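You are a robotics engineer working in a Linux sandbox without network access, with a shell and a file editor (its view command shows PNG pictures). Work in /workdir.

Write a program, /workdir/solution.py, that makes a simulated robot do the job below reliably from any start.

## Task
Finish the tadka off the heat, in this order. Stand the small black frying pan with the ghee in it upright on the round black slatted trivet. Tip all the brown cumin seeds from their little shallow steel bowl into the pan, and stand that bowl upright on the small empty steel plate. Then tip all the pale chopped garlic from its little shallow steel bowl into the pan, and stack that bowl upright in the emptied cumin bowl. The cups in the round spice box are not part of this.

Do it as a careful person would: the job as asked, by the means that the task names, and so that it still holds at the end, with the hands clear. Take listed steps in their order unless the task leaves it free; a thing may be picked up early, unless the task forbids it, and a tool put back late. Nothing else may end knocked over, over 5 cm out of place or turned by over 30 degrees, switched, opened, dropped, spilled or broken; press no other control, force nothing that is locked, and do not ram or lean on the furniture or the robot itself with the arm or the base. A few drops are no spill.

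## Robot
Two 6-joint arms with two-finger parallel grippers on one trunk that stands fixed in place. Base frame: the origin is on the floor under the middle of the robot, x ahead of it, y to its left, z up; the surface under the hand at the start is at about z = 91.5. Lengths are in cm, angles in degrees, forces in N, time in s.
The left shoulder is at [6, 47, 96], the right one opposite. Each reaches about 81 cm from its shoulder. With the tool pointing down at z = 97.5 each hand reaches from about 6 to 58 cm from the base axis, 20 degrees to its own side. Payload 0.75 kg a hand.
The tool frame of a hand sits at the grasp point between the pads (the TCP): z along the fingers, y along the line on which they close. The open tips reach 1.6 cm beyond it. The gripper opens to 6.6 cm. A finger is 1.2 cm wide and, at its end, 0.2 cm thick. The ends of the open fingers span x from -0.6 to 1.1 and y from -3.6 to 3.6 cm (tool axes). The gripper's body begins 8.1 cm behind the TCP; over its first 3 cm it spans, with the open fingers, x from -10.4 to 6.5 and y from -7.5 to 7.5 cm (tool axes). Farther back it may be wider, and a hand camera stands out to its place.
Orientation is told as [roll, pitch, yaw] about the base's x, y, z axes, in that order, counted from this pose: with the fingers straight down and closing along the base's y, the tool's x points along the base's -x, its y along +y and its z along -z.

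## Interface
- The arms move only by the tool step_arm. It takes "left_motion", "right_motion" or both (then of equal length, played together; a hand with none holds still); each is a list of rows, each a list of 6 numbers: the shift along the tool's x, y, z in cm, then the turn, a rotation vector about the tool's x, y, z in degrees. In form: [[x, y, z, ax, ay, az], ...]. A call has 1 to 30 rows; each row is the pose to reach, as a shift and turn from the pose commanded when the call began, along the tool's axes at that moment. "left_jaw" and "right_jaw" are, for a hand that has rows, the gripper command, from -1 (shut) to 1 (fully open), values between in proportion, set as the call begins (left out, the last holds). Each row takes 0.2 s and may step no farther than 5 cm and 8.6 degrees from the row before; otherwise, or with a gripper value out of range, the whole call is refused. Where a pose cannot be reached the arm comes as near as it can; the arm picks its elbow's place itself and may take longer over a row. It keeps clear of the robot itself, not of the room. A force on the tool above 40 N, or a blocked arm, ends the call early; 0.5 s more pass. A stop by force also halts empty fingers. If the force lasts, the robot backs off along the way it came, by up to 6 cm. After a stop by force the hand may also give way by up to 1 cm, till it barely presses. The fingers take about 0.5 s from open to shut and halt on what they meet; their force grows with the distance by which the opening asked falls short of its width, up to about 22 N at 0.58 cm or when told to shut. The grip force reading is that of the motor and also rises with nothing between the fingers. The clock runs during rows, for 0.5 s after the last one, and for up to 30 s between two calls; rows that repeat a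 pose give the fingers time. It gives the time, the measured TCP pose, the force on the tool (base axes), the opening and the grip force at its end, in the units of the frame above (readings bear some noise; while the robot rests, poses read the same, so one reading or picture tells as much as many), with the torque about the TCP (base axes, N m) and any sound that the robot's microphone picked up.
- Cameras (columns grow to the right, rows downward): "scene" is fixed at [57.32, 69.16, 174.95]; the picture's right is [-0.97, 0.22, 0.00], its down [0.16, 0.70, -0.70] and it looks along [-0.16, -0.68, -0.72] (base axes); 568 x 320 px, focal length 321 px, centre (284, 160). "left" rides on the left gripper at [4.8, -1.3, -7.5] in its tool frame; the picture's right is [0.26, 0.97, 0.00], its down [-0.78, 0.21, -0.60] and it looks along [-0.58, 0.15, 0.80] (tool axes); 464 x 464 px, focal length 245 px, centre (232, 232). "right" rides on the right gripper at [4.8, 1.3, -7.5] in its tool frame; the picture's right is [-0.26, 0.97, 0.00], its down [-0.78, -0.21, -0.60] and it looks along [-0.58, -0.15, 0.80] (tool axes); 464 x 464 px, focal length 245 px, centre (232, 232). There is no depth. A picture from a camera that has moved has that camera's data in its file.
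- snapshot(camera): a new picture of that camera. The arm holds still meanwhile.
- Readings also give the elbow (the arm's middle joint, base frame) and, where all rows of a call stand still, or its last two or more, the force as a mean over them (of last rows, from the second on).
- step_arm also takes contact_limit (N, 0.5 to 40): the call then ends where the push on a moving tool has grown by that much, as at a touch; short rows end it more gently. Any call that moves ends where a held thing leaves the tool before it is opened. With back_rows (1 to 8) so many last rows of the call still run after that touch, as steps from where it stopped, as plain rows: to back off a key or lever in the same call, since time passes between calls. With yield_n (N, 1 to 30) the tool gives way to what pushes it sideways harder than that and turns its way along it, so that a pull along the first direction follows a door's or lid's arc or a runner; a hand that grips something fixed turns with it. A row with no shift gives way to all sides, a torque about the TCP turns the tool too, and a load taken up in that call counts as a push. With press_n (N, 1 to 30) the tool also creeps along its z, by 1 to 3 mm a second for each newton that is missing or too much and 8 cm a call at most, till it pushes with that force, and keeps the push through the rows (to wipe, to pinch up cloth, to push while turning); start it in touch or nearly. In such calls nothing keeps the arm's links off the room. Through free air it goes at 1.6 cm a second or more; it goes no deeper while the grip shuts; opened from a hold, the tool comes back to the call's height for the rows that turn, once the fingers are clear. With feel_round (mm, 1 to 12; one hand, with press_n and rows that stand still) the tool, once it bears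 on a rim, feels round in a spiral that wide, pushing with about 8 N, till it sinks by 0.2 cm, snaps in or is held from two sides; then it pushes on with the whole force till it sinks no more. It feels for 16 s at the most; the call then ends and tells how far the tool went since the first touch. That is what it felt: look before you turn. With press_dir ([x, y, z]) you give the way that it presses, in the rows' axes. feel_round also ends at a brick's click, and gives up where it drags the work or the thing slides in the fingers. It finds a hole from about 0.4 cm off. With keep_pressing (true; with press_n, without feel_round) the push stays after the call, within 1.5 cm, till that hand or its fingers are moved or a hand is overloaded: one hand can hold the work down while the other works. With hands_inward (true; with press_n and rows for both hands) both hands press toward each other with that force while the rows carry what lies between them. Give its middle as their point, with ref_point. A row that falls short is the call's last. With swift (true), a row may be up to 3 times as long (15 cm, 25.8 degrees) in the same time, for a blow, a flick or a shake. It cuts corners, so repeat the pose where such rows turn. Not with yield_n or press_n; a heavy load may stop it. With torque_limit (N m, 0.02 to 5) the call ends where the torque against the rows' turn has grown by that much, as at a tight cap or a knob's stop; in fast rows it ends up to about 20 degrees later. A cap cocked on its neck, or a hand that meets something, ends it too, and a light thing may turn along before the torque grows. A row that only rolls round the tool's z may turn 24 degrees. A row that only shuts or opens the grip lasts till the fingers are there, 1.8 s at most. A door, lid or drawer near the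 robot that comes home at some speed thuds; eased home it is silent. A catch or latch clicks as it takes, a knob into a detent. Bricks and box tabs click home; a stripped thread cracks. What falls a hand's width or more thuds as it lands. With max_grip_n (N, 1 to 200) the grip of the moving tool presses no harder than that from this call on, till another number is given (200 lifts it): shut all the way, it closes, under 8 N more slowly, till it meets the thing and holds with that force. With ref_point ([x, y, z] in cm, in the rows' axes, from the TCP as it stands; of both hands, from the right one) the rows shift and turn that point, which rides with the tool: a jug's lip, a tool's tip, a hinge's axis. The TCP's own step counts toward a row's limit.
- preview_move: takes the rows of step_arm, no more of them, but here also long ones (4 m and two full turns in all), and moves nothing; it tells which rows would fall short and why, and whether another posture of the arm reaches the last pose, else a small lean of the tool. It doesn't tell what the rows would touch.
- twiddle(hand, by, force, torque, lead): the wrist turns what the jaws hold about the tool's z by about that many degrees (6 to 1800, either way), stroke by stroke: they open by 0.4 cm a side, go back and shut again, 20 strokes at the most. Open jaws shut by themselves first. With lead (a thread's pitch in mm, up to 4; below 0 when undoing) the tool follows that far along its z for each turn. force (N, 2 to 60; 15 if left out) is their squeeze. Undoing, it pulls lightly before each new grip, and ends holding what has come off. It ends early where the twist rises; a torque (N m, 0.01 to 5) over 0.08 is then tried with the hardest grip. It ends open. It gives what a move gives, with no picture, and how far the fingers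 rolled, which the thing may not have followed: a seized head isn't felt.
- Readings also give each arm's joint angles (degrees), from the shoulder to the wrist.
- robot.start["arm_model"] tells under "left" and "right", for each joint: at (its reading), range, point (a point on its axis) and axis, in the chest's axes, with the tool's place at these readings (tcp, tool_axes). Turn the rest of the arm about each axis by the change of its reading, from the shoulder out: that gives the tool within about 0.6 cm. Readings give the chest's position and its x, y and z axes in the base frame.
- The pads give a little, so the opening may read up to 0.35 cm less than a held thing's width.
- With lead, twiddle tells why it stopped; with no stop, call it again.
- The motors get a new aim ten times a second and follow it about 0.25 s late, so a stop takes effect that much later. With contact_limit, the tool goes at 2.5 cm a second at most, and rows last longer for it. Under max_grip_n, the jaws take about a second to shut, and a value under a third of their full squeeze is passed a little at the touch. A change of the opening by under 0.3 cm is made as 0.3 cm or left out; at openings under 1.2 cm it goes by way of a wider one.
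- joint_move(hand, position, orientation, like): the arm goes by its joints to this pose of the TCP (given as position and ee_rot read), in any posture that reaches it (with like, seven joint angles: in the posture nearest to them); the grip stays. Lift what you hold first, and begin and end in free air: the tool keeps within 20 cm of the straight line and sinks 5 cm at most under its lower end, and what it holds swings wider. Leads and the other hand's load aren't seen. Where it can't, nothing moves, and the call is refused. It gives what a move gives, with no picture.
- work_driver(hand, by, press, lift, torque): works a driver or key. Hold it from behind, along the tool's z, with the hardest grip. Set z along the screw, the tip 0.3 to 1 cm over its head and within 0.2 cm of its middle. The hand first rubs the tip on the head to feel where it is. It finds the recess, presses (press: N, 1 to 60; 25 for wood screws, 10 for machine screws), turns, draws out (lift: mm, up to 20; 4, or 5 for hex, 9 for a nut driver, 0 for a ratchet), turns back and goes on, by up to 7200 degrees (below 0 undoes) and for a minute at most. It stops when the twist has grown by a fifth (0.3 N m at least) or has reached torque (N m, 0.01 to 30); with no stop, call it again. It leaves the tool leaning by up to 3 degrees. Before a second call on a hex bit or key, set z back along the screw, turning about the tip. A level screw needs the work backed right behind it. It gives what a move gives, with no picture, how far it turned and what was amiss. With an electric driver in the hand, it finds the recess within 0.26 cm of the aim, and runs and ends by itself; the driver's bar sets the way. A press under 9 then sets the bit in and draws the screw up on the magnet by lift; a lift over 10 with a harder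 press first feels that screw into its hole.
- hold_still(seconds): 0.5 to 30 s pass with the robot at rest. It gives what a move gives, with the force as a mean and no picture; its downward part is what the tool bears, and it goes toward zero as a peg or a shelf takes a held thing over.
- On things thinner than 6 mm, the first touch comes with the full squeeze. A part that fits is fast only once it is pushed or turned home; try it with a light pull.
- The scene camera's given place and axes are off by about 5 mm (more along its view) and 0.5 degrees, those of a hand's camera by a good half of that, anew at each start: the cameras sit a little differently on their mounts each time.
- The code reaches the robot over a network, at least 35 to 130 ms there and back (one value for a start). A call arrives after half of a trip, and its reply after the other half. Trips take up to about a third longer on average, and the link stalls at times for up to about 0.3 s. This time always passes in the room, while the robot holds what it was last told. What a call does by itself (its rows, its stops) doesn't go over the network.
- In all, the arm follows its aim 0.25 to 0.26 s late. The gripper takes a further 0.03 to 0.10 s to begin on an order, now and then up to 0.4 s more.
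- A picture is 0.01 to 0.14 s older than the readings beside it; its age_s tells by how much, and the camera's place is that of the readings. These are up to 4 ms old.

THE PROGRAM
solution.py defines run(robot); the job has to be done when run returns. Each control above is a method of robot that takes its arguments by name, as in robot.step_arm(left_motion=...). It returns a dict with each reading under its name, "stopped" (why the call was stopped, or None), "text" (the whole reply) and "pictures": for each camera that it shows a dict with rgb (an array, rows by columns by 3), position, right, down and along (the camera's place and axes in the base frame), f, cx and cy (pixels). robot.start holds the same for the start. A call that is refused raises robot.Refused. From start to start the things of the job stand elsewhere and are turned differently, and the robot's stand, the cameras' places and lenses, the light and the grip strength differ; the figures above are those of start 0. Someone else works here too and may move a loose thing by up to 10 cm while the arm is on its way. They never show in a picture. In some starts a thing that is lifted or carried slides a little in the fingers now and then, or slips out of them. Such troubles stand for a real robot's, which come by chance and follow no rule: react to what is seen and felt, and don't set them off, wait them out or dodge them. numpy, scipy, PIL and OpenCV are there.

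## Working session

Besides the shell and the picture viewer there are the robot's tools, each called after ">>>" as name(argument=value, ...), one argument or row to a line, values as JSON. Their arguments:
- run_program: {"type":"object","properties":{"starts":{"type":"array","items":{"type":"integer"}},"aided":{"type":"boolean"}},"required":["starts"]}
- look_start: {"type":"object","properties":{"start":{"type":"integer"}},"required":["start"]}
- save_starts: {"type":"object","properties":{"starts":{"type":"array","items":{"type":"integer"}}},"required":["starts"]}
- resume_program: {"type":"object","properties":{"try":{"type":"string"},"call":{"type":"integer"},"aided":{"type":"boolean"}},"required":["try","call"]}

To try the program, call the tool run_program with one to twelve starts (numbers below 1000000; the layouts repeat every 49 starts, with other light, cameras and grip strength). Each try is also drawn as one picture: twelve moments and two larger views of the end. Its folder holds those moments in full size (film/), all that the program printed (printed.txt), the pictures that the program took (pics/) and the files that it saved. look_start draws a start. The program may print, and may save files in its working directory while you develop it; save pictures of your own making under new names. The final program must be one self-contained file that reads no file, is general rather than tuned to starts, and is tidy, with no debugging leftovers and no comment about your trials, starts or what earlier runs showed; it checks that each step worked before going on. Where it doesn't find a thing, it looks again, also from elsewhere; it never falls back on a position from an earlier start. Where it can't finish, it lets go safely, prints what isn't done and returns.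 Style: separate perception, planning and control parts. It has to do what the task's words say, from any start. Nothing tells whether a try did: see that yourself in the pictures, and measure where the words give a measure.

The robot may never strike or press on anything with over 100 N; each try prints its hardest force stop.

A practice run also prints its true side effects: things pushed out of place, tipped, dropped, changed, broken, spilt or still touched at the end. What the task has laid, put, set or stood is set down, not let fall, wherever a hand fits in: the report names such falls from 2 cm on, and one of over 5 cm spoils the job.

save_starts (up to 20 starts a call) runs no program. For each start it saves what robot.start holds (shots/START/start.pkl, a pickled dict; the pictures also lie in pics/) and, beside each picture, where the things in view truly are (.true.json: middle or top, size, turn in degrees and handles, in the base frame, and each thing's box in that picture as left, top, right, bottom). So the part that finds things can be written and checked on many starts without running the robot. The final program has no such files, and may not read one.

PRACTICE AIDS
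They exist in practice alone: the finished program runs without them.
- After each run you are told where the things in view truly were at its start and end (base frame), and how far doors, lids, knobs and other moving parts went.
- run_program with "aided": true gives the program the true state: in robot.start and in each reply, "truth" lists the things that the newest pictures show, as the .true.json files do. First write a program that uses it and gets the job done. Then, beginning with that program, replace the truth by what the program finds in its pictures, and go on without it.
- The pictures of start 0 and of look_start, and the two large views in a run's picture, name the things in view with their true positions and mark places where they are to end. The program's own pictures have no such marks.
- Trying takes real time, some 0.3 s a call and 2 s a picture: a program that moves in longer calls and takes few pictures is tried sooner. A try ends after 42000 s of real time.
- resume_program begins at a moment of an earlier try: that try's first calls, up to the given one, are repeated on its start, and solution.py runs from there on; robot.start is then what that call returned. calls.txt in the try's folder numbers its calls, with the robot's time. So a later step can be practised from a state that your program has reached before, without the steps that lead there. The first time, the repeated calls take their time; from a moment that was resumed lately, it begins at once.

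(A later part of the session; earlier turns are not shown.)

```bash
cd /workdir; ls dev dev/src runs; wc -l dev/src/*.py dev/hook.py; cat runs/011_start0/dev.txt | head -200
```

```text
dev:
a.png
build.sh
common.py
d2.py
d3.py
d4.py
d5.py
env.py
feat.py
feat2.py
fing.py
fingpose.py
hand.pkl
hook.py
hook0.py
kin.py
lag.py
lag2.py
lay.py
lib0.py
lib1.py
p1.py
reach.py
s2.py
scene.pkl
sheet0.png
sheet1.png
sheet2.png
sheet3.png
show.py
src
t1.py
t2.py
v1.py
v2.py

dev/src:
00_head.py
10_geometry.py
15_things.py
20_vision.py
30_plan.py
40_arm.py
50_job.py

runs:
003_start0
004_start2
005_start0
006_start1
007_start10
007_start19
008_start10
008_start19
009_start0
010_start0
010_start1
010_start12
010_start19
010_start4
010_start7
011_start0
   14 dev/src/00_head.py
  184 dev/src/10_geometry.py
   54 dev/src/15_things.py
  200 dev/src/20_vision.py
  166 dev/src/30_plan.py
  119 dev/src/40_arm.py
  406 dev/src/50_job.py
   86 dev/hook.py
 1229 total
 0 move_pan
  0 inspect left trivet  (16.0,7.0)
   sight #4 trivet [38.7  5.4 93.8]@0 moved 2.7 true [40.5  5.9 93.3] yaw -65.0 tilt 0
   sight #5 trivet [39.6  5.9 93.2]@0 moved 1.0 true [40.5  5.9 93.3] yaw -65.0 tilt 0
   = [40.5  6.2 93.3]@0 skew [ 4.9 -0.8  4.5] h 0.04 bias [ 0.75 -0.39]
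  12 inspect left pan  (13.0,5.0)
   sight #6 pan [68.8 12.4 97.2]@97 moved 0.6 true [67.9  12.69 96.4 ] yaw 96.0 tilt 0
   sight #7 pan [68.3 13.2 97.7]@97 moved 1.0 true [67.9  12.69 96.4 ] yaw 96.0 tilt 0
   = [67.2 13.6 96.9]@97 skew [-0.4 -2.4  8.7] h 0.04 bias [ 1.14 -0.97]
  >> stopped in row 14 (left hand): the force on the tool passed its limit at 40 N (the readings are from after the stop); the commanded pose is now the measured one ['stops so far: 1, the hardest at 40 N']
  !! the left arm was stopped: stopped in row 14 (left hand): the force on the tool passed its limit at 40 N (the readings are from after the stop); the commanded pose is now the measured one
 30 recover
 30 move_pan
  30 inspect left trivet  (16.0,7.0)
   >> None ['stops so far: 1, the hardest at 40 N']
   >> None ['stops so far: 1, the hardest at 40 N']
   . l [ 64.1  25.3 101.5] err [-1.   -0.76 -1.01] slack 3.2  True
   >> None ['stops so far: 1, the hardest at 40 N']
   >> None ['stops so far: 1, the hardest at 40 N']
   sight #8 trivet [39.6  6.7 93.2]@0 moved 1.0 true [40.5  5.9 93.3] yaw -65.0 tilt 0
   >> None ['stops so far: 1, the hardest at 40 N']
   sight #9 trivet [40.1  6.4 93.2]@0 moved 0.6 true [40.5  5.9 93.3] yaw -65.0 tilt 0
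   = [40.   6.1 93.3]@0 skew [-1.8 -0.1 12.8] h 0.16 bias [ 1.14 -0.97]
  44 inspect left pan  (13.0,5.0)
   >> None ['stops so far: 1, the hardest at 40 N']
   sight #10 pan [66.9 12.7 96. ]@106 moved 0.9 true [68.52 13.07 96.4 ] yaw 117.0 tilt 0
   >> None ['stops so far: 1, the hardest at 40 N']
   . l [63.7 21.  99.8] err [ 0.01  0.01 -0.05] slack -0.0  True
   sight #11 pan [67.3 12.5 97. ]@106 moved 0.4 true [68.52 13.07 96.4 ] yaw 117.0 tilt 0
   = [67.8 12.8 96.9]@106 skew [ 0.6 -0.5 10.5] h 0.16 bias [ 1.14 -0.97]
  >> None ['stops so far: 1, the hardest at 40 N']
  >> None ['stops so far: 1, the hardest at 40 N']
  >> None ['stops so far: 1, the hardest at 40 N']
  >> None ['stops so far: 1, the hardest at 40 N']
  >> None ['stops so far: 1, the hardest at 40 N']
  >> None ['stops so far: 1, the hardest at 40 N']
  >> None ['stops so far: 1, the hardest at 40 N']
  >> None ['stops so far: 1, the hardest at 40 N']
  >> None ['stops so far: 1, the hardest at 40 N']
  >> None ['stops so far: 1, the hardest at 40 N']
  67 inspect left pan  (13.0,5.0)
   >> None ['stops so far: 1, the hardest at 40 N']
   >> None ['stops so far: 1, the hardest at 40 N']
   >> None ['stops so far: 1, the hardest at 40 N']
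   sight #12 pan [68.  12.5 96.2]@119 moved 0.3 true [68.51 13.12 96.4 ] yaw 126.0 tilt 0
   >> None ['stops so far: 1, the hardest at 40 N']
   >> None ['stops so far: 1, the hardest at 40 N']
   sight #13 pan [68.  13.  96.6]@121 moved 0.5 true [68.51 13.12 96.4 ] yaw 126.0 tilt 0
   = [68.2 13.3 96.4]@121 skew [ 2.4 -1.9  9.6] h 0.16 bias [ 1.14 -0.97]
  >> None ['stops so far: 1, the hardest at 40 N']
  >> None ['stops so far: 1, the hardest at 40 N']
  >> None ['stops so far: 1, the hardest at 40 N']
  >> None ['stops so far: 1, the hardest at 40 N']
  >> None ['stops so far: 1, the hardest at 40 N']
  >> None ['stops so far: 1, the hardest at 40 N']
  >> None ['stops so far: 1, the hardest at 40 N']
  . l [63.8 20.2 99.4] err [-0.02  0.08 -1.13] slack 1.7  True
  >> None ['stops so far: 1, the hardest at 40 N']
  >> None ['stops so far: 1, the hardest at 40 N']
  >> None ['stops so far: 1, the hardest at 40 N']
  grip #14 [ 0.02 -0.   -1.48] [ -1.9 -11.6   0.5] gap 1.81 at [68.04 12.95 98.73] tilt 12 true [68.31 12.82 99.8 ] yaw 126.0 tilt 11
  >> None ['stops so far: 1, the hardest at 40 N']
  . l [35.8 13.1 99.6] err [-0.19  0.54  1.3 ] slack 2.9  True
  >> None ['stops so far: 1, the hardest at 40 N']
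  grip #15 [ 0.02 -0.03 -1.52] [ -1.9 -11.6   0.4] gap 1.81 at [39.8   5.75 99.52] tilt 11 true [ 39.72   5.52 101.  ] yaw 123.0 tilt 9
  sight #15 trivet [40.6  6.7 92.9]@0 moved 0.8 true [40.5  5.9 93.3] yaw -65.0 tilt 0
  92 set_down [40.6  6.7 96.2]@120
   >> None ['stops so far: 1, the hardest at 40 N']
   >> None ['stops so far: 1, the hardest at 40 N']
   >> stopped in row 2 (left hand): the force on the tool changed by as much as was asked; the commanded pose now lies on the row's line, as far along as the tool got ['stops so far: 1, the hardest at 40 N']
   . l [36.4 13.8 95. ] err [-0.03  0.04  0.66] slack 4.8 {'contact_limit': 6.0} False
   >> None ['stops so far: 1, the hardest at 40 N']
   >> None ['stops so far: 1, the hardest at 40 N']
   . l [ 36.3  13.9 100.7] err [ 0.26 -0.2   1.  ] slack 3.5  True
   ['pan true [40.12  6.36 96.5 ] yaw 122.0 tilt 0', 'cumin bowl true [ 46.4 -38.7  93.7] yaw -86.0 tilt 0', 'garlic bowl true [39.8 36.5 93.7] yaw 4.0 tilt 0']
  >> None ['stops so far: 1, the hardest at 40 N']
  >> None ['stops so far: 1, the hardest at 40 N']
  sight #16 pan [39.8  7.4 96.2]@118 moved 1.1 true [40.12  6.36 96.5 ] yaw 122.0 tilt 0
  sight #16 trivet [40.4  7.1 92.7]@0 moved 0.4 true [40.5  5.9 93.3] yaw -65.0 tilt 0
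 102 tip cumin bowl plate
  102 take (right,1) cumin bowl
   102 inspect right cumin bowl  (14.0,4.5)
    >> None ['stops so far: 1, the hardest at 40 N']
    >> None ['stops so far: 1, the hardest at 40 N']
    >> None ['stops so far: 1, the hardest at 40 N']
    >> None ['stops so far: 1, the hardest at 40 N']
    >> None ['stops so far: 1, the hardest at 40 N']
    >> None ['stops so far: 1, the hardest at 40 N']
    sight #17 cumin bowl [ 46.2 -37.9  93.1]@0 moved 0.6 true [ 46.4 -38.7  93.7] yaw -86.0 tilt 0
    >> None ['stops so far: 1, the hardest at 40 N']
    sight #18 cumin bowl [ 46.5 -38.4  93.2]@0 moved 0.6 true [ 46.4 -38.7  93.7] yaw -86.0 tilt 0
    = [ 46.6 -38.6  93.7]@0 skew [-2.5 -1.1 -1.9] h -0.34 bias [ 1.08 -0.89]
   >> None ['stops so far: 1, the hardest at 40 N']
   >> None ['stops so far: 1, the hardest at 40 N']
   >> None ['stops so far: 1, the hardest at 40 N']
   >> None ['stops so far: 1, the hardest at 40 N']
   >> None ['stops so far: 1, the hardest at 40 N']
   >> None ['stops so far: 1, the hardest at 40 N']
   grip #19 [ 0.59 -0.06 -0.49] [3.9 9.  0. ] gap 0.55 at [ 47.26 -38.36  95.57] tilt 10 true [ 46.2 -38.5  96. ] yaw -86.0 tilt 1
  >> None ['stops so far: 1, the hardest at 40 N']
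  >> None ['stops so far: 1, the hardest at 40 N']
  . r [ 30.7   5.1 100.4] err [-0.29 -0.12 -1.37] slack 3.5  True
  >> None ['stops so far: 1, the hardest at 40 N']
  >> None ['stops so far: 1, the hardest at 40 N']
  grip #20 [ 0.89  0.05 -0.5 ] [ 4.  19.5  0.4] gap 0.46 at [ 33.91   5.89 100.3 ] tilt 11 true [ 32.8   6.  100.8] yaw -51.0 tilt 15
  sight #20 pan [41.1  5.5 96.1]@118 moved 2.4 true [40.12  6.36 96.5 ] yaw 122.0 tilt 0
  >> None ['stops so far: 1, the hardest at 40 N']
  >> None ['stops so far: 1, the hardest at 40 N']
  >> None ['stops so far: 1, the hardest at 40 N']
 153 put cumin bowl plate
  >> None ['stops so far: 1, the hardest at 40 N']
  >> None ['stops so far: 1, the hardest at 40 N']
  grip #22 [ 1.04  0.03 -0.97] [-2.4 12.   1.2] gap 0.42 at [ 34.51 -25.34  96.45] tilt 10 true [ 33.4 -25.8  96.4] yaw -52.0 tilt 27
  sight #22 plate [ 35.1 -25.8  93.8]@0 moved 0.7 true [ 34.5  -25.7   93.05] yaw 80.0 tilt 0
  160 set_down [ 35.1 -25.8  94.7]@74
   >> None ['stops so far: 1, the hardest at 40 N']
   >> stopped in row 3 (right hand): the force on the tool changed by as much as was asked; the commanded pose now lies on the row's line, as far along as the tool got ['stops so far: 1, the hardest at 40 N']
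   . r [ 31.8 -26.5  95.3] err [-0.09 -0.03  0.76] slack 7.1 {'contact_limit': 6.0} False
   >> None ['stops so far: 1, the hardest at 40 N']
   >> None ['stops so far: 1, the hardest at 40 N']
   . r [ 31.8 -26.5 101.1] err [0.21 0.04 1.01] slack 7.7  True
   ['pan true [40.12  6.36 96.5 ] yaw 122.0 tilt 0', 'cumin bowl true [ 33.6 -25.8  94.1] yaw -54.0 tilt 0', 'garlic bowl true [39.8 36.5 93.7] yaw 4.0 tilt 0']
  >> None ['stops so far: 1, the hardest at 40 N']
  >> None ['stops so far: 1, the hardest at 40 N']
 168 tip garlic bowl cumin bowl
  168 take (left,1) garlic bowl
   168 inspect left garlic bowl  (14.0,4.5)
    >> None ['stops so far: 1, the hardest at 40 N']
    >> None ['stops so far: 1, the hardest at 40 N']
    >> None ['stops so far: 1, the hardest at 40 N']
    sight #24 garlic bowl [37.2 38.  92.8]@0 moved 2.3 true [39.8 36.5 93.7] yaw 4.0 tilt 0
    >> None ['stops so far: 1, the hardest at 40 N']
    sight #25 garlic bowl [38.6 38.  92. ]@0 moved 1.4 true [39.8 36.5 93.7] yaw 4.0 tilt 0
    = [39.  38.1 93.7]@0 skew [1.5 3.4 7.6] h -1.15 bias [ 1.19 -1.28]
   >> None ['stops so far: 1, the hardest at 40 N']
   >> None ['stops so far: 1, the hardest at 40 N']
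   >> None ['stops so far: 1, the hardest at 40 N']
   >> None ['stops so far: 1, the hardest at 40 N']
   >> None ['stops so far: 1, the hardest at 40 N']
   >> None ['stops so far: 1, the hardest at 40 N']
   >> None ['stops so far: 1, the hardest at 40 N']
   grip #26 [ 0.86 -0.13 -0.77] [ 2.3 19.1  0.1] gap 0.48 at [39.66 38.35 94.84] tilt 20 true [39.4 36.4 95.3] yaw 11.0 tilt 3
  >> None ['stops so far: 1, the hardest at 40 N']
  >> None ['stops so far: 1, the hardest at 40 N']
  grip #27 [ 1.03 -0.15 -0.81] [ 1.6 15.7  0.1] gap 0.42 at [ 35.15   6.2  100.17] tilt 3 true [ 33.3   4.  100.4] yaw -26.0 tilt 25
  sight #27 pan [39.2  6.7 96.2]@118 moved 2.2 true [40.12  6.36 96.5 ] yaw 122.0 tilt 0
  >> None ['stops so far: 1, the hardest at 40 N']
  >> None ['stops so far: 1, the hardest at 40 N']
  >> None ['stops so far: 1, the hardest at 40 N']
 212 put garlic bowl cumin bowl
  212 plan_relay garlic bowl  
   [33.43 -9.6  93.7 ] (left,1) (right,1)
  >> None ['stops so far: 1, the hardest at 40 N']
  >> None ['stops so far: 1, the hardest at 40 N']
  grip #29 [ 0.81 -0.3  -0.69] [ 4.6  9.1 -0.4] gap 0.42 at [33.09 -9.57 95.65] tilt 7 true [ 31.1 -10.9  95.7] yaw -64.0 tilt 21
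  217 set_down [33.4 -9.6 93.7]@-49
   >> None ['stops so far: 1, the hardest at 40 N']
   >> None ['stops so far: 1, the hardest at 40 N']
   >> stopped in row 3 (left hand): the force on the tool changed by as much as was asked; the commanded pose now lies on the row's line, as far along as the tool got ['stops so far: 1, the hardest at 40 N']
   . l [ 30.5 -10.3  94.2] err [0.09 0.07 0.76] slack 7.0 {'contact_limit': 6.0} False
   >> None ['stops so far: 1, the hardest at 40 N']
   >> None ['stops so far: 1, the hardest at 40 N']
   ['pan true [40.12  6.36 96.5 ] yaw 122.0 tilt 0', 'cumin bowl true [ 33.6 -25.8  94.1] yaw -54.0 tilt 0', 'garlic bowl true [ 31.9 -11.   93.7] yaw -61.0 tilt 0']
  224 take (right,1) garlic bowl
   224 inspect right garlic bowl  (14.0,4.5)
    >> None ['stops so far: 1, the hardest at 40 N']
    >> None ['stops so far: 1, the hardest at 40 N']
    >> None ['stops so far: 1, the hardest at 40 N']
    >> None ['stops so far: 1, the hardest at 40 N']
    >> None ['stops so far: 1, the hardest at 40 N']
    sight #30 garlic bowl [ 32.2 -11.9  94.8]@-49 moved 2.7 true [ 31.9 -11.   93.7] yaw -61.0 tilt 0
    >> None ['stops so far: 1, the hardest at 40 N']
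    sight #31 garlic bowl [ 33.7 -11.2  93.9]@-49 moved 1.6 true [ 34.6 -10.9  93.7] yaw -61.0 tilt 0
    = [ 32.8 -10.   93.7]@-49 skew [ 3.2  5.8 -9.3] h 0.30 bias [ 1.19 -1.28]
   >> None ['stops so far: 1, the hardest at 40 N']
   >> None ['stops so far: 1, the hardest at 40 N']
   >> None ['stops so far: 1, the hardest at 40 N']
   >> None ['stops so far: 1, the hardest at 40 N']
   >> None ['stops so far: 1, the hardest at 40 N']
   >> None ['stops so far: 1, the hardest at 40 N']
   !! the garlic bowl is not in the hand
  !! the garlic bowl is not in the hand
 253 recover
  >> None ['stops so far: 1, the hardest at 40 N']
 254 put garlic bowl cumin bowl
  254 take (right,1) garlic bowl
   254 inspect right garlic bowl  (14.0,4.5)
    >> None ['stops so far: 1, the hardest at 40 N']
    >> None ['stops so far: 1, the hardest at 40 N']
    >> None ['stops so far: 1, the hardest at 40 N']
    >> None ['stops so far: 1, the hardest at 40 N']
    none #32 empty bowl [32.98 -9.81 93.7 ] [2.0, 2.0, 1.3]
    sight #32 garlic bowl [37.5 -9.  94.6]@152 moved 4.6 true [ 39.2 -10.7  93.7] yaw -61.0 tilt 0
    >> None ['stops so far: 1, the hardest at 40 N']
    sight #33 garlic bowl [38.3 -9.1 94.8]@152 moved 0.8 true [ 39.2 -10.7  93.7] yaw -61.0 tilt 0
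    >> None ['stops so far: 1, the hardest at 40 N']
    sight #34 garlic bowl [38.7 -9.7 93.5]@152 moved 0.8 true [ 39.2 -10.7  93.7] yaw -61.0 tilt 0
    = [ 38.8 -10.   93.7]@152 skew [ 3.5  2.5 -9.9] h -0.01 bias [ 1.19 -1.28]
   >> None ['stops so far: 1, the hardest at 40 N']
   >> None ['stops so far: 1, the hardest at 40 N']
```

```bash
cd /workdir/dev; cat src/00_head.py src/10_geometry.py src/15_things.py
```

```text
"""Finish a tadka: pan onto the trivet, cumin and garlic into it, the bowls stacked on the plate.

Lengths are in cm and angles in degrees. Poses are 4 x 4 matrices, singly or in stacks.
"""

import itertools
from dataclasses import dataclass, replace

import cv2
import numpy as np
from numpy.linalg import inv, norm
from scipy.ndimage import maximum_filter
from scipy.spatial.transform import Rotation

# ----------------------------------------------------------------------------
# Geometry
# ----------------------------------------------------------------------------

X, Y, Z = np.eye(3)
FINGERS_DOWN = np.diag([-1.0, 1.0, -1.0, 1.0])


def shift(offset):
    offset = np.asarray(offset, float)
    pose = np.tile(np.eye(4), offset.shape[:-1] + (1, 1))
    pose[..., :3, 3] = offset
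    return pose


def turn(axis, angle=1.0):
    vector = np.asarray(angle, float)[..., None] * axis
    pose = shift(np.zeros_like(vector))
    matrices = Rotation.from_rotvec(vector.reshape(-1, 3), degrees=True).as_matrix()
    pose[..., :3, :3] = matrices.reshape(vector.shape + (3,))
    return pose


def rise(height):
    return shift(np.asarray(height, float)[..., None] * Z)


def stand(point, yaw):
    return shift(point) @ turn(Z, yaw)


def origin(pose):
    return pose[..., :3, 3]


def apply(pose, points):
    return np.asarray(points, float) @ np.swapaxes(pose[..., :3, :3], -1, -2) + (
        origin(pose) if np.ndim(points) == 1 else origin(pose)[..., None, :])


def rotation_vector(pose):
    return Rotation.from_matrix(pose[..., :3, :3]).as_rotvec(degrees=True)


def heading(vector):
    vector = np.asarray(vector)
    return np.degrees(np.arctan2(vector[..., 1], vector[..., 0]))


def direction(angle):
    angle = np.radians(angle)
    return np.stack([np.cos(angle), np.sin(angle), np.zeros_like(angle)], -1)


def wrap(angle):
    return (angle + 180.0) % 360.0 - 180.0


def apart(a, b):
    """Horizontal distance between points."""
    return np.linalg.norm(np.asarray(a)[..., :2] - np.asarray(b)[..., :2], axis=-1)


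def at_height(point, height):
    return np.array([point[0], point[1], height])


def line(start, end, step=2.0, swing=5.0):
    """Poses after `start` up to `end`, in steps of at most `step` and `swing`."""
    offset, spin = origin(end) - origin(start), rotation_vector(end @ inv(start))
    count = int(max(np.linalg.norm(offset) / step, np.linalg.norm(spin) / swing)) + 1
    share = np.arange(1, count + 1) / count
    poses = turn(spin, share) @ start
    poses[:, :3, 3] = origin(start) + share[:, None] * offset
    return poses


def through(poses, step=2.0, swing=5.0):
    """Straight lines from the first pose through all the others."""
    return np.concatenate([line(a, b, step, swing) for a, b in zip(poses[:-1], poses[1:])])


def circle(radius, height=0.0, count=48):
    return radius * direction(np.arange(count) * 360.0 / count) + height * Z


def ring(radius, height=0.0, count=48):
    """A circle as an outline: an array of short strokes."""
    points = circle(radius, height, count)
    along = 0.05 * np.cross(Z, points) / radius
    return np.stack([points - along, points + along], 1)


def strokes(start, end, count):
    points = np.linspace(start, end, count + 1)
    return np.stack([points[:-1], points[1:]], 1)


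def mirrored(*outlines):
    half = np.concatenate(outlines)
    return np.concatenate([half, half * [1, -1, 1]])


def grid(centre, half_widths, counts):
    axes = [np.linspace(-w, w, n) if n > 1 else [0.0] for w, n in zip(half_widths, counts)]
    return centre + np.stack(np.meshgrid(*axes, indexing="ij"), -1).reshape(-1, len(axes))


class Kinematics:
    """One arm, from the robot's own model, and how its true tool pose differs from the one read.

    Its angles are the waist's heading, the upper arm's elevation, the elbow's bend,
    and the wrist's roll, pitch and roll.
    """

    STRAIGHT = turn(Y, 90.0)

    def __init__(self, model, chest):
        self.skew, self.height_error = np.eye(4), 0.0
        points = np.array(model["point"]) + chest
        self.shoulder, elbow, wrist = points[1], points[3], points[5]
        tool = shift(np.array(model["tcp"]) + chest)
        tool[:3, :3] = Rotation.from_matrix(np.array(model["tool_axes"]).T).as_matrix()
        self.upper, self.fore = norm(elbow - self.shoulder), norm(wrist - elbow)
        self.hand, self.span = norm(origin(tool) - wrist), self.upper + self.fore
        self.home = self.inverse(tool)
        forearm, side = (wrist - elbow) / self.fore, np.cross(Z, direction(self.home[0]))
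        axes, at, ranges = (np.delete(model[key], 2, 0) for key in ("axis", "at", "range"))
        signs = np.sign((axes * [Z, -side, side, forearm, side, tool[:3, 2]]).sum(1))
        ends = self.home[:, None] + signs[:, None] * (ranges - at[:, None])
        self.low, self.high = ends.min(1), ends.max(1)

    def actual(self, readings):
        return rise(-self.height_error) @ readings @ self.skew

    def as_read(self, poses):
        return rise(self.height_error) @ poses @ self.skew.T

    def forward(self, angles):
        waist, lift, bend, roll, pitch, spin = np.moveaxis(angles, -1, 0)
        elbow = stand(self.shoulder, waist) @ turn(Y, -lift) @ shift(self.upper * X)
        wrist = elbow @ turn(Y, bend) @ shift(self.fore * X)
        tool = wrist @ turn(X, roll) @ turn(Y, pitch) @ turn(X, spin) @ shift(self.hand * X)
        return self.actual(tool @ self.STRAIGHT)

    def stretch(self, poses):
        """The vector from the shoulder to the wrist."""
        poses = self.as_read(poses)
        return origin(poses) - self.hand * poses[..., :3, 2] - self.shoulder

    def inverse(self, poses):
        """Angles with the elbow up and the wrist pitched forward."""
        stretch = self.stretch(poses)
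        length = norm(stretch, axis=-1)
        slope = np.degrees(np.arcsin(stretch[..., 2] / length))

        def corner(a, b):
            cosine = (a * a + length * length - b * b) / (2 * a * length)
            return np.degrees(np.arccos(np.clip(cosine, -1, 1)))

        above, below = corner(self.upper, self.fore), corner(self.fore, self.upper)
        forearm = turn(Z, heading(stretch)) @ turn(Y, below - slope)
        m = np.swapaxes(forearm, -1, -2)[..., :3, :3] @ (self.as_read(poses) @ self.STRAIGHT.T)[..., :3, :3]
        wrist = [np.arctan2(m[..., 1, 0], -m[..., 2, 0]), np.arccos(np.clip(m[..., 0, 0], -1, 1)),
                 np.arctan2(m[..., 0, 1], m[..., 0, 2])]
        return np.stack([heading(stretch), slope + above, above + below, *np.degrees(wrist)], -1)

    def slack(self, paths):
        """How far each path stays from the arm's limits: about cm, below 0 if it cannot be run."""
        angles = self.inverse(paths)
        limits = np.minimum(angles - self.low, self.high - angles).min(-1) / 4 - 1
        reach = self.span - 0.8 - norm(self.stretch(paths), axis=-1)
        bent = (angles[..., 4] - 10) / 4
        slack = np.minimum(np.minimum(limits, reach), bent).min(-1)
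        jump = np.abs(np.diff(angles, axis=-2)).max((-1, -2), initial=0)
        return np.where(jump > 120, np.minimum(slack, -5.0), slack)

    def within_reach(self, pose, spare=1.0):
        """The pose, drawn level toward the shoulder as far as the arm needs."""
        stretch = self.stretch(pose)
        excess = norm(stretch[:2]) - np.sqrt((self.span - spare) ** 2 - stretch[2] ** 2)
        return shift(-max(excess, 0.0) * direction(heading(stretch))) @ pose


# ----------------------------------------------------------------------------
# The things of the job, and the gripper
# ----------------------------------------------------------------------------

COUNTER = 91.5
CLUTTER = COUNTER + 3.2  # the top of low things that are not tracked, such as the hob's knobs
WORK_AREA = np.array([48.0, 0.0]), np.array([34.0, 58.0])  # middle and half widths


@dataclass(frozen=True, eq=False)
class Kind:
    """A round thing. Its pose lies in the middle of its rim, with x along its handle if it has one."""

    name: str
    radius: float
    height: float
    outline: np.ndarray
    shade: tuple  # range of its inside's log brightness, against what lies round it
    warmth: tuple  # range of its inside's log of red over blue, likewise
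    support: float = COUNTER

    @property
    def top(self):
        return self.support + self.height


def handle_point(radius):
    """The point of the pan's handle that far from the pan's middle."""
    return np.array([radius, 0.0, np.interp(radius, [8.0, 19.0], [0.0, 1.5])])


HANDLE = mirrored(strokes([7.6, 1.0, -0.07], [10.0, 1.1, 0.23], 5), strokes([12.5, 0.87, 0.7], [17.5, 0.86, 1.27], 9))
HANDLE_WIDTHS = 1.3, 2.4

PAN = Kind("pan", 6.28, 3.3, ring(6.28), (-0.7, 1.2), (0.4, 1.4), COUNTER + 1.6)
PAN_RIM = replace(PAN, warmth=(0.25, 1.4))
TRIVET = Kind("trivet", 9.0, 1.8, np.concatenate([ring(9.0), ring(8.27, 0, 16)]), (-1.6, -0.35), (-0.12, 0.12))
PLATE = Kind("plate", 7.1, 1.5, np.concatenate([ring(7.14), ring(6.42, -0.9, 32)]), (-0.65, 0.55), (-0.15, 0.18))
CUMIN = Kind("cumin bowl", 3.06, 2.2, ring(3.0), (-1.6, -0.55), (0.2, 0.9))
GARLIC = Kind("garlic bowl", 3.06, 2.2, ring(3.06), (-0.55, 0.0), (0.07, 0.3))
EMPTY_BOWL = Kind("empty bowl", 3.06, 2.2, ring(3.06), (-0.7, 0.5), (-0.15, 0.2))
PLATE_FLOOR = 0.2  # over the counter

FULL_GAP = 6.6
FINGERTIP = np.array([0.33, 0.0, 1.6])  # in the tool frame, as are the next three
FINGER_PARTS = (np.array([(-0.2, 0, 1.65), (0.9, 0, 1.65), (0.9, 0.25, 1.65), (-1.7, 0, -6), (2.7, 0, -6), (2.6, 2.7, -5.6)]),
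                np.array([(1.7, 0, -2.2), (1.7, 3, -2.2), (2.2, 3.6, -6), (-1.5, 3.6, -5), (-1.5, 0, -5), (2.2, 0, -6)]))
FINGER_EDGES = np.concatenate([strokes([0.9, 0.2, 1.4], [1.64, 1.28, -1.8], 14),
                               strokes([-0.16, 0, 1.4], [-0.73, 0, -1.8], 14),
                               strokes([0.55, 0, 1.57], [0.0, 0, 1.57], 3)])
HAND_BALLS = np.array([[0, -6, -9, 2.3], [0, -3, -9, 2.3], [0, 3, -9, 2.3], [0, 6, -9, 2.3], [5.3, 0, -8, 2.2],
                       [-8.7, 0, -12.2, 2.8], [0, 0, -16, 3.5], [0, 0, -20, 3.5], [0.4, 0, -4.5, 2.4]])
```

```bash
cd /workdir/dev; cat src/20_vision.py
```

```text
# ----------------------------------------------------------------------------
# Perception
# ----------------------------------------------------------------------------

def blurred(image, width):
    return cv2.GaussianBlur(image, (0, 0), width)


class View:
    """A picture with its camera, whose given pose is put right by `correction`."""

    def __init__(self, picture, correction=np.eye(4)):
        self.rgb = np.asarray(picture["rgb"], np.float32)
        self.axes = np.array([picture["right"], picture["down"], picture["along"]]) @ correction[:3, :3].T
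        self.position = apply(correction, picture["position"])
        self.focal, self.centre = picture["f"], np.array([picture["cx"], picture["cy"]]) - 0.5
        self.hidden = np.zeros(self.rgb.shape[:2], np.uint8)
        tones = np.dstack([blurred(self.rgb.mean(-1), 0.8), 3 * blurred(self.rgb[..., 0] - self.rgb[..., 2], 1.3)])
        gx, gy = (cv2.Sobel(tones, -1, *order, scale=0.125) for order in ((1, 0), (0, 1)))
        energy = (gx * gx + gy * gy).sum(-1)
        doubled_angle = np.stack([(gx * gx - gy * gy).sum(-1), 2 * (gx * gy).sum(-1)], -1)
        self.edges = doubled_angle / (np.sqrt(energy * blurred(energy, 4.0)) + 6.0)[..., None]
        self.blurred_edges = {}

    def project(self, points):
        local = (points - self.position) @ self.axes.T
        return self.centre + self.focal * local[..., :2] / np.maximum(local[..., 2:], 0.5)

    def resolution(self, point):
        """Pixels per cm at that point."""
        return self.focal / max(norm(point - self.position), 5.0)

    def hide(self, points):
        """Leaves out the part of the picture that a solid with these corners covers."""
        cover = np.zeros_like(self.hidden)
        cv2.fillConvexPoly(cover, cv2.convexHull(self.project(points).round().astype(np.int32)), 1)
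        self.hidden |= cv2.dilate(cover, np.ones((9, 9), np.uint8))

    def hide_fingers(self, tool, gap):
        for part, side in itertools.product(FINGER_PARTS, (1, -1)):
            self.hide(apply(tool, (part + gap / 2 * Y) * [1, side, 1]))

    def hide_thing(self, kind, pose):
        self.hide(apply(pose, np.vstack([circle(kind.radius + 0.15), circle(0.85 * kind.radius, -kind.height)])))
        if kind is PAN:
            self.hide(apply(pose, grid(handle_point(13.0), [7.0, 1.3, 0.8], [2, 2, 2])))

    def sample(self, image, pixels):
        flat = pixels.reshape(-1, 2).astype(np.float32)
        table = np.pad(flat, ((0, -len(flat) % 1024), (0, 0))).reshape(-1, 1024, 2)
        values = cv2.remap(image, table, None, cv2.INTER_LINEAR, borderMode=cv2.BORDER_REPLICATE)
        values = values.reshape((-1,) + image.shape[2:])[:len(flat)]
        return values.reshape(pixels.shape[:-1] + image.shape[2:])

    def shows(self, pixels):
        inside = ((pixels >= 1) & (pixels <= np.array(self.rgb.shape[1::-1]) - 2)).all(-1)
        return inside & (self.sample(self.hidden, pixels) == 0)

    def tones(self, points, grain=0.08):
        """Log brightness and log of red over blue at the points, NaN where they do not show."""
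        width = max(0.6, grain * self.resolution(points.reshape(-1, 3).mean(0)))
        pixels = self.project(points)
        logs = np.log(self.sample(blurred(self.rgb, width), pixels) + 10.0)
        tones = np.stack([logs.mean(-1), logs[..., 0] - logs[..., 2]], -1)
        return np.where(self.shows(pixels)[..., None], tones, np.nan)

    def match(self, outline, poses, blur=0.7):
        """How well the outline follows edges at each pose: 0 by chance, 1 or more where it lies on them."""
        blur = max(round(blur, 1), 0.7)
        if blur not in self.blurred_edges:
            self.blurred_edges[blur] = blurred(self.edges, blur)
        starts, ends = (self.project(apply(poses, outline[:, end])) for end in (0, 1))
        pixels, (u, v) = (starts + ends) / 2, np.moveaxis(ends - starts, -1, 0)
        edges = self.sample(self.blurred_edges[blur], pixels)
        agreement = (edges[..., 0] * (v * v - u * u) - edges[..., 1] * 2 * u * v) / (u * u + v * v + 1e-9)
        seen = self.shows(pixels)
        return (agreement * seen).sum(-1) / np.maximum(seen.sum(-1), 0.35 * len(outline))


def fit(view, outline, pose_of, half_widths, counts, blur, rounds=3, cost=0.0):
    """The best pose of an outline, and its match: a grid search over parameters, then on finer grids.

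    `pose_of` turns rows of parameters into poses; `cost` is what the match loses at a half width.
    """
    half_widths, counts = np.asarray(half_widths, float), np.asarray(counts)
    candidates, steps = grid(0.0, half_widths, counts), 2 * half_widths / np.maximum(counts - 1, 2)
    finer = np.where(half_widths > 0, 5, 1)
    for _ in range(rounds + 1):
        matches = view.match(outline, pose_of(candidates), blur)
        best = np.argmax(matches - ((candidates / np.maximum(half_widths, 1e-6)) ** 2 * cost).sum(1))
        chosen, candidates = candidates[best], grid(candidates[best], steps, finer)
        steps, blur = steps / 2, blur / 2
    return pose_of(chosen[None])[0], matches[best]


def quartiles(samples):
    """The quartiles of each row's samples; NaN where under a tenth of them are known."""
    known = np.isfinite(samples[..., 0]).sum(1)
    ranks = (np.outer([0.25, 0.5, 0.75], known)).astype(int)
    values = np.sort(samples, axis=1)[np.arange(len(samples)), ranks]
    return np.where((known > samples.shape[1] / 10)[:, None], values, np.nan)


def disc(radius, height=0.0):
    return np.vstack([circle(radius * share, height, n) for share, n in ((0.2, 4), (0.45, 8), (0.7, 12), (1.0, 16))])


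def unlikeness(view, kind, places, counter=None):
    """How much the colours at each place speak against that kind of thing standing there.

    Given the counter's tones, the thing must also show as a whole and have bare counter round it.
    """
    border = view.tones(places[:, None] + circle(kind.radius + 1.2 + kind.height / 2, -0.7 * kind.height))
    inside = quartiles(view.tones(places[:, None] + disc(0.75 * kind.radius, -0.3 * kind.height)))
    around = quartiles(border)
    shade, warmth = inside[1, :, 0] - around[1, :, 0], inside[2, :, 1] - around[1, :, 1]
    faults = [2 * np.abs(shade - np.clip(shade, *kind.shade)), 5 * np.abs(warmth - np.clip(warmth, *kind.warmth))]
    if counter is not None:
        faults.append(3 * np.maximum(np.isnan(border[..., 0]).mean(1) - 0.3, 0))
        if kind is not PAN:
            faults += [np.maximum(around[2, :, 0] - around[0, :, 0] - 0.3, 0) / 2,
                       np.maximum(np.abs(around[1] - counter) - [0.25, 0.06], 0) @ [2, 5]]
    return np.nansum(faults, 0)


def counter_tones(view):
    """The bare counter's tones, as the commonest ones before the robot."""
    tones = view.tones(grid([40.0, 0.0, COUNTER], [12, 45, 0], [13, 46, 1]))
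    return quartiles(tones[None])[1, 0]


def with_handle(view, pose):
    """The pan's pose, turned the way that its handle points, and the match of rim and handle."""
    poses = stand(origin(pose), np.arange(0.0, 360.0, 3.0))
    middle = np.array([handle_point(radius) for radius in np.arange(8.0, 18.0)])
    brightness = quartiles(view.tones(apply(poses, middle)))[2, :, 0]
    paleness = np.nan_to_num(brightness - np.log(view.rgb.mean() + 10.0), nan=0.0)
    blur = 0.25 * view.resolution(origin(pose))
    pose = poses[np.argmax(view.match(HANDLE, poses, blur) - np.maximum(paleness, -0.5))]
    pose, _ = fit(view, np.concatenate([PAN.outline, HANDLE]), lambda p: pose @ stand(p[:, :3], p[:, 3]),
                  [0.4, 0.4, 0.6, 5.0], [5, 5, 5, 7], blur / 2)
    return pose, min(view.match(PAN.outline, pose[None])[0], view.match(HANDLE, pose[None])[0] + 0.3)


def find(view, kind, middle, spread, avoid=(), counter=None):
    """The pose of the thing within `spread` (along x, y and z) of `middle`, or None."""
    resolution = view.resolution(middle)
    step = float(np.clip(3.0 / resolution, 0.3, 0.8))
    counts = (2 * np.asarray(spread) / [step, step, 0.9]).astype(int) + 1
    places = grid(middle, spread, counts)
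    matches = np.concatenate([view.match(kind.outline[::2], shift(part), 0.55 * step * resolution)
                              for part in np.array_split(places, len(places) // 4000 + 1)])
    peaks = matches == maximum_filter(matches.reshape(counts), 5).ravel()
    for other in avoid:
        peaks &= apart(places, other) > 4.0
    peaks = np.flatnonzero(peaks)[np.argsort(-matches[peaks])[:80]]
    if len(peaks) == 0:
        return None
    promise = matches[peaks] - unlikeness(view, kind, places[peaks], counter) / 2
    found = []
    for place in places[peaks[np.argsort(-promise)[:4]]]:
        axes = np.array([X, Y, (place - view.position) / (place - view.position)[2]])
        pose, match = fit(view, kind.outline, lambda p: shift(place + p @ axes),
                          [0.8, 0.8, min(spread[2], 1.0)], [13, 13, 9 if spread[2] else 1], 0.08 * resolution)
        if kind is PAN:
            pose, match = with_handle(view, pose)
        found.append((match - unlikeness(view, kind, origin(pose)[None], counter)[0], pose))
    score, pose = max(found, key=lambda pair: pair[0])
    return pose if score > 0.6 else None


def find_in_grip(view, kind, tool, expected):
    """The pose of a held thing, which may have slid or swung between the pads, or None."""
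    pads = tool @ shift(FINGERTIP * [1, 1, 0.4])
    pads = stand(origin(pads), heading(pads[:3, 1]) - 90.0)
    outline = np.concatenate([kind.outline, HANDLE]) if kind is PAN else kind.outline

    def pose_of(p):
        return pads @ shift(p[:, :3]) @ turn(p[:, 3:] @ [X, Y]) @ inv(pads) @ expected

    pose, match = fit(view, outline, pose_of, [1.2, 0.2, 0.9, 9.0, 18.0], [9, 1, 7, 5, 7], 3.5, 4,
                      cost=np.array([0.02, 0.1, 0.02, 0.04, 0.06]))
    return pose if match > 0.5 else None


def mount_error(picture, tool, gap):
    """The shift that puts a hand camera where it truly sits on the tool, as the open fingers tell it."""
    pose, match = fit(View(picture), mirrored(FINGER_EDGES + gap / 2 * Y), lambda p: tool @ shift(p),
                      [0.7] * 3, [11] * 3, 2.5)
    return inv(pose) @ tool if match > 0.8 else np.eye(4)


def bare_counter(view, places, radius):
    """Whether nothing but counter shows round each place."""
    tones = view.tones(places[:, None] + np.vstack([disc(0.8 * radius), circle(radius, 0, 24)]), 0.2)
    middle = quartiles(tones)[1]
    even = (np.abs(tones - middle[:, None]) < [0.17, 0.05]).all((1, 2))
    return even & (np.abs(middle - counter_tones(view)) < [0.2, 0.05]).all(1)
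```

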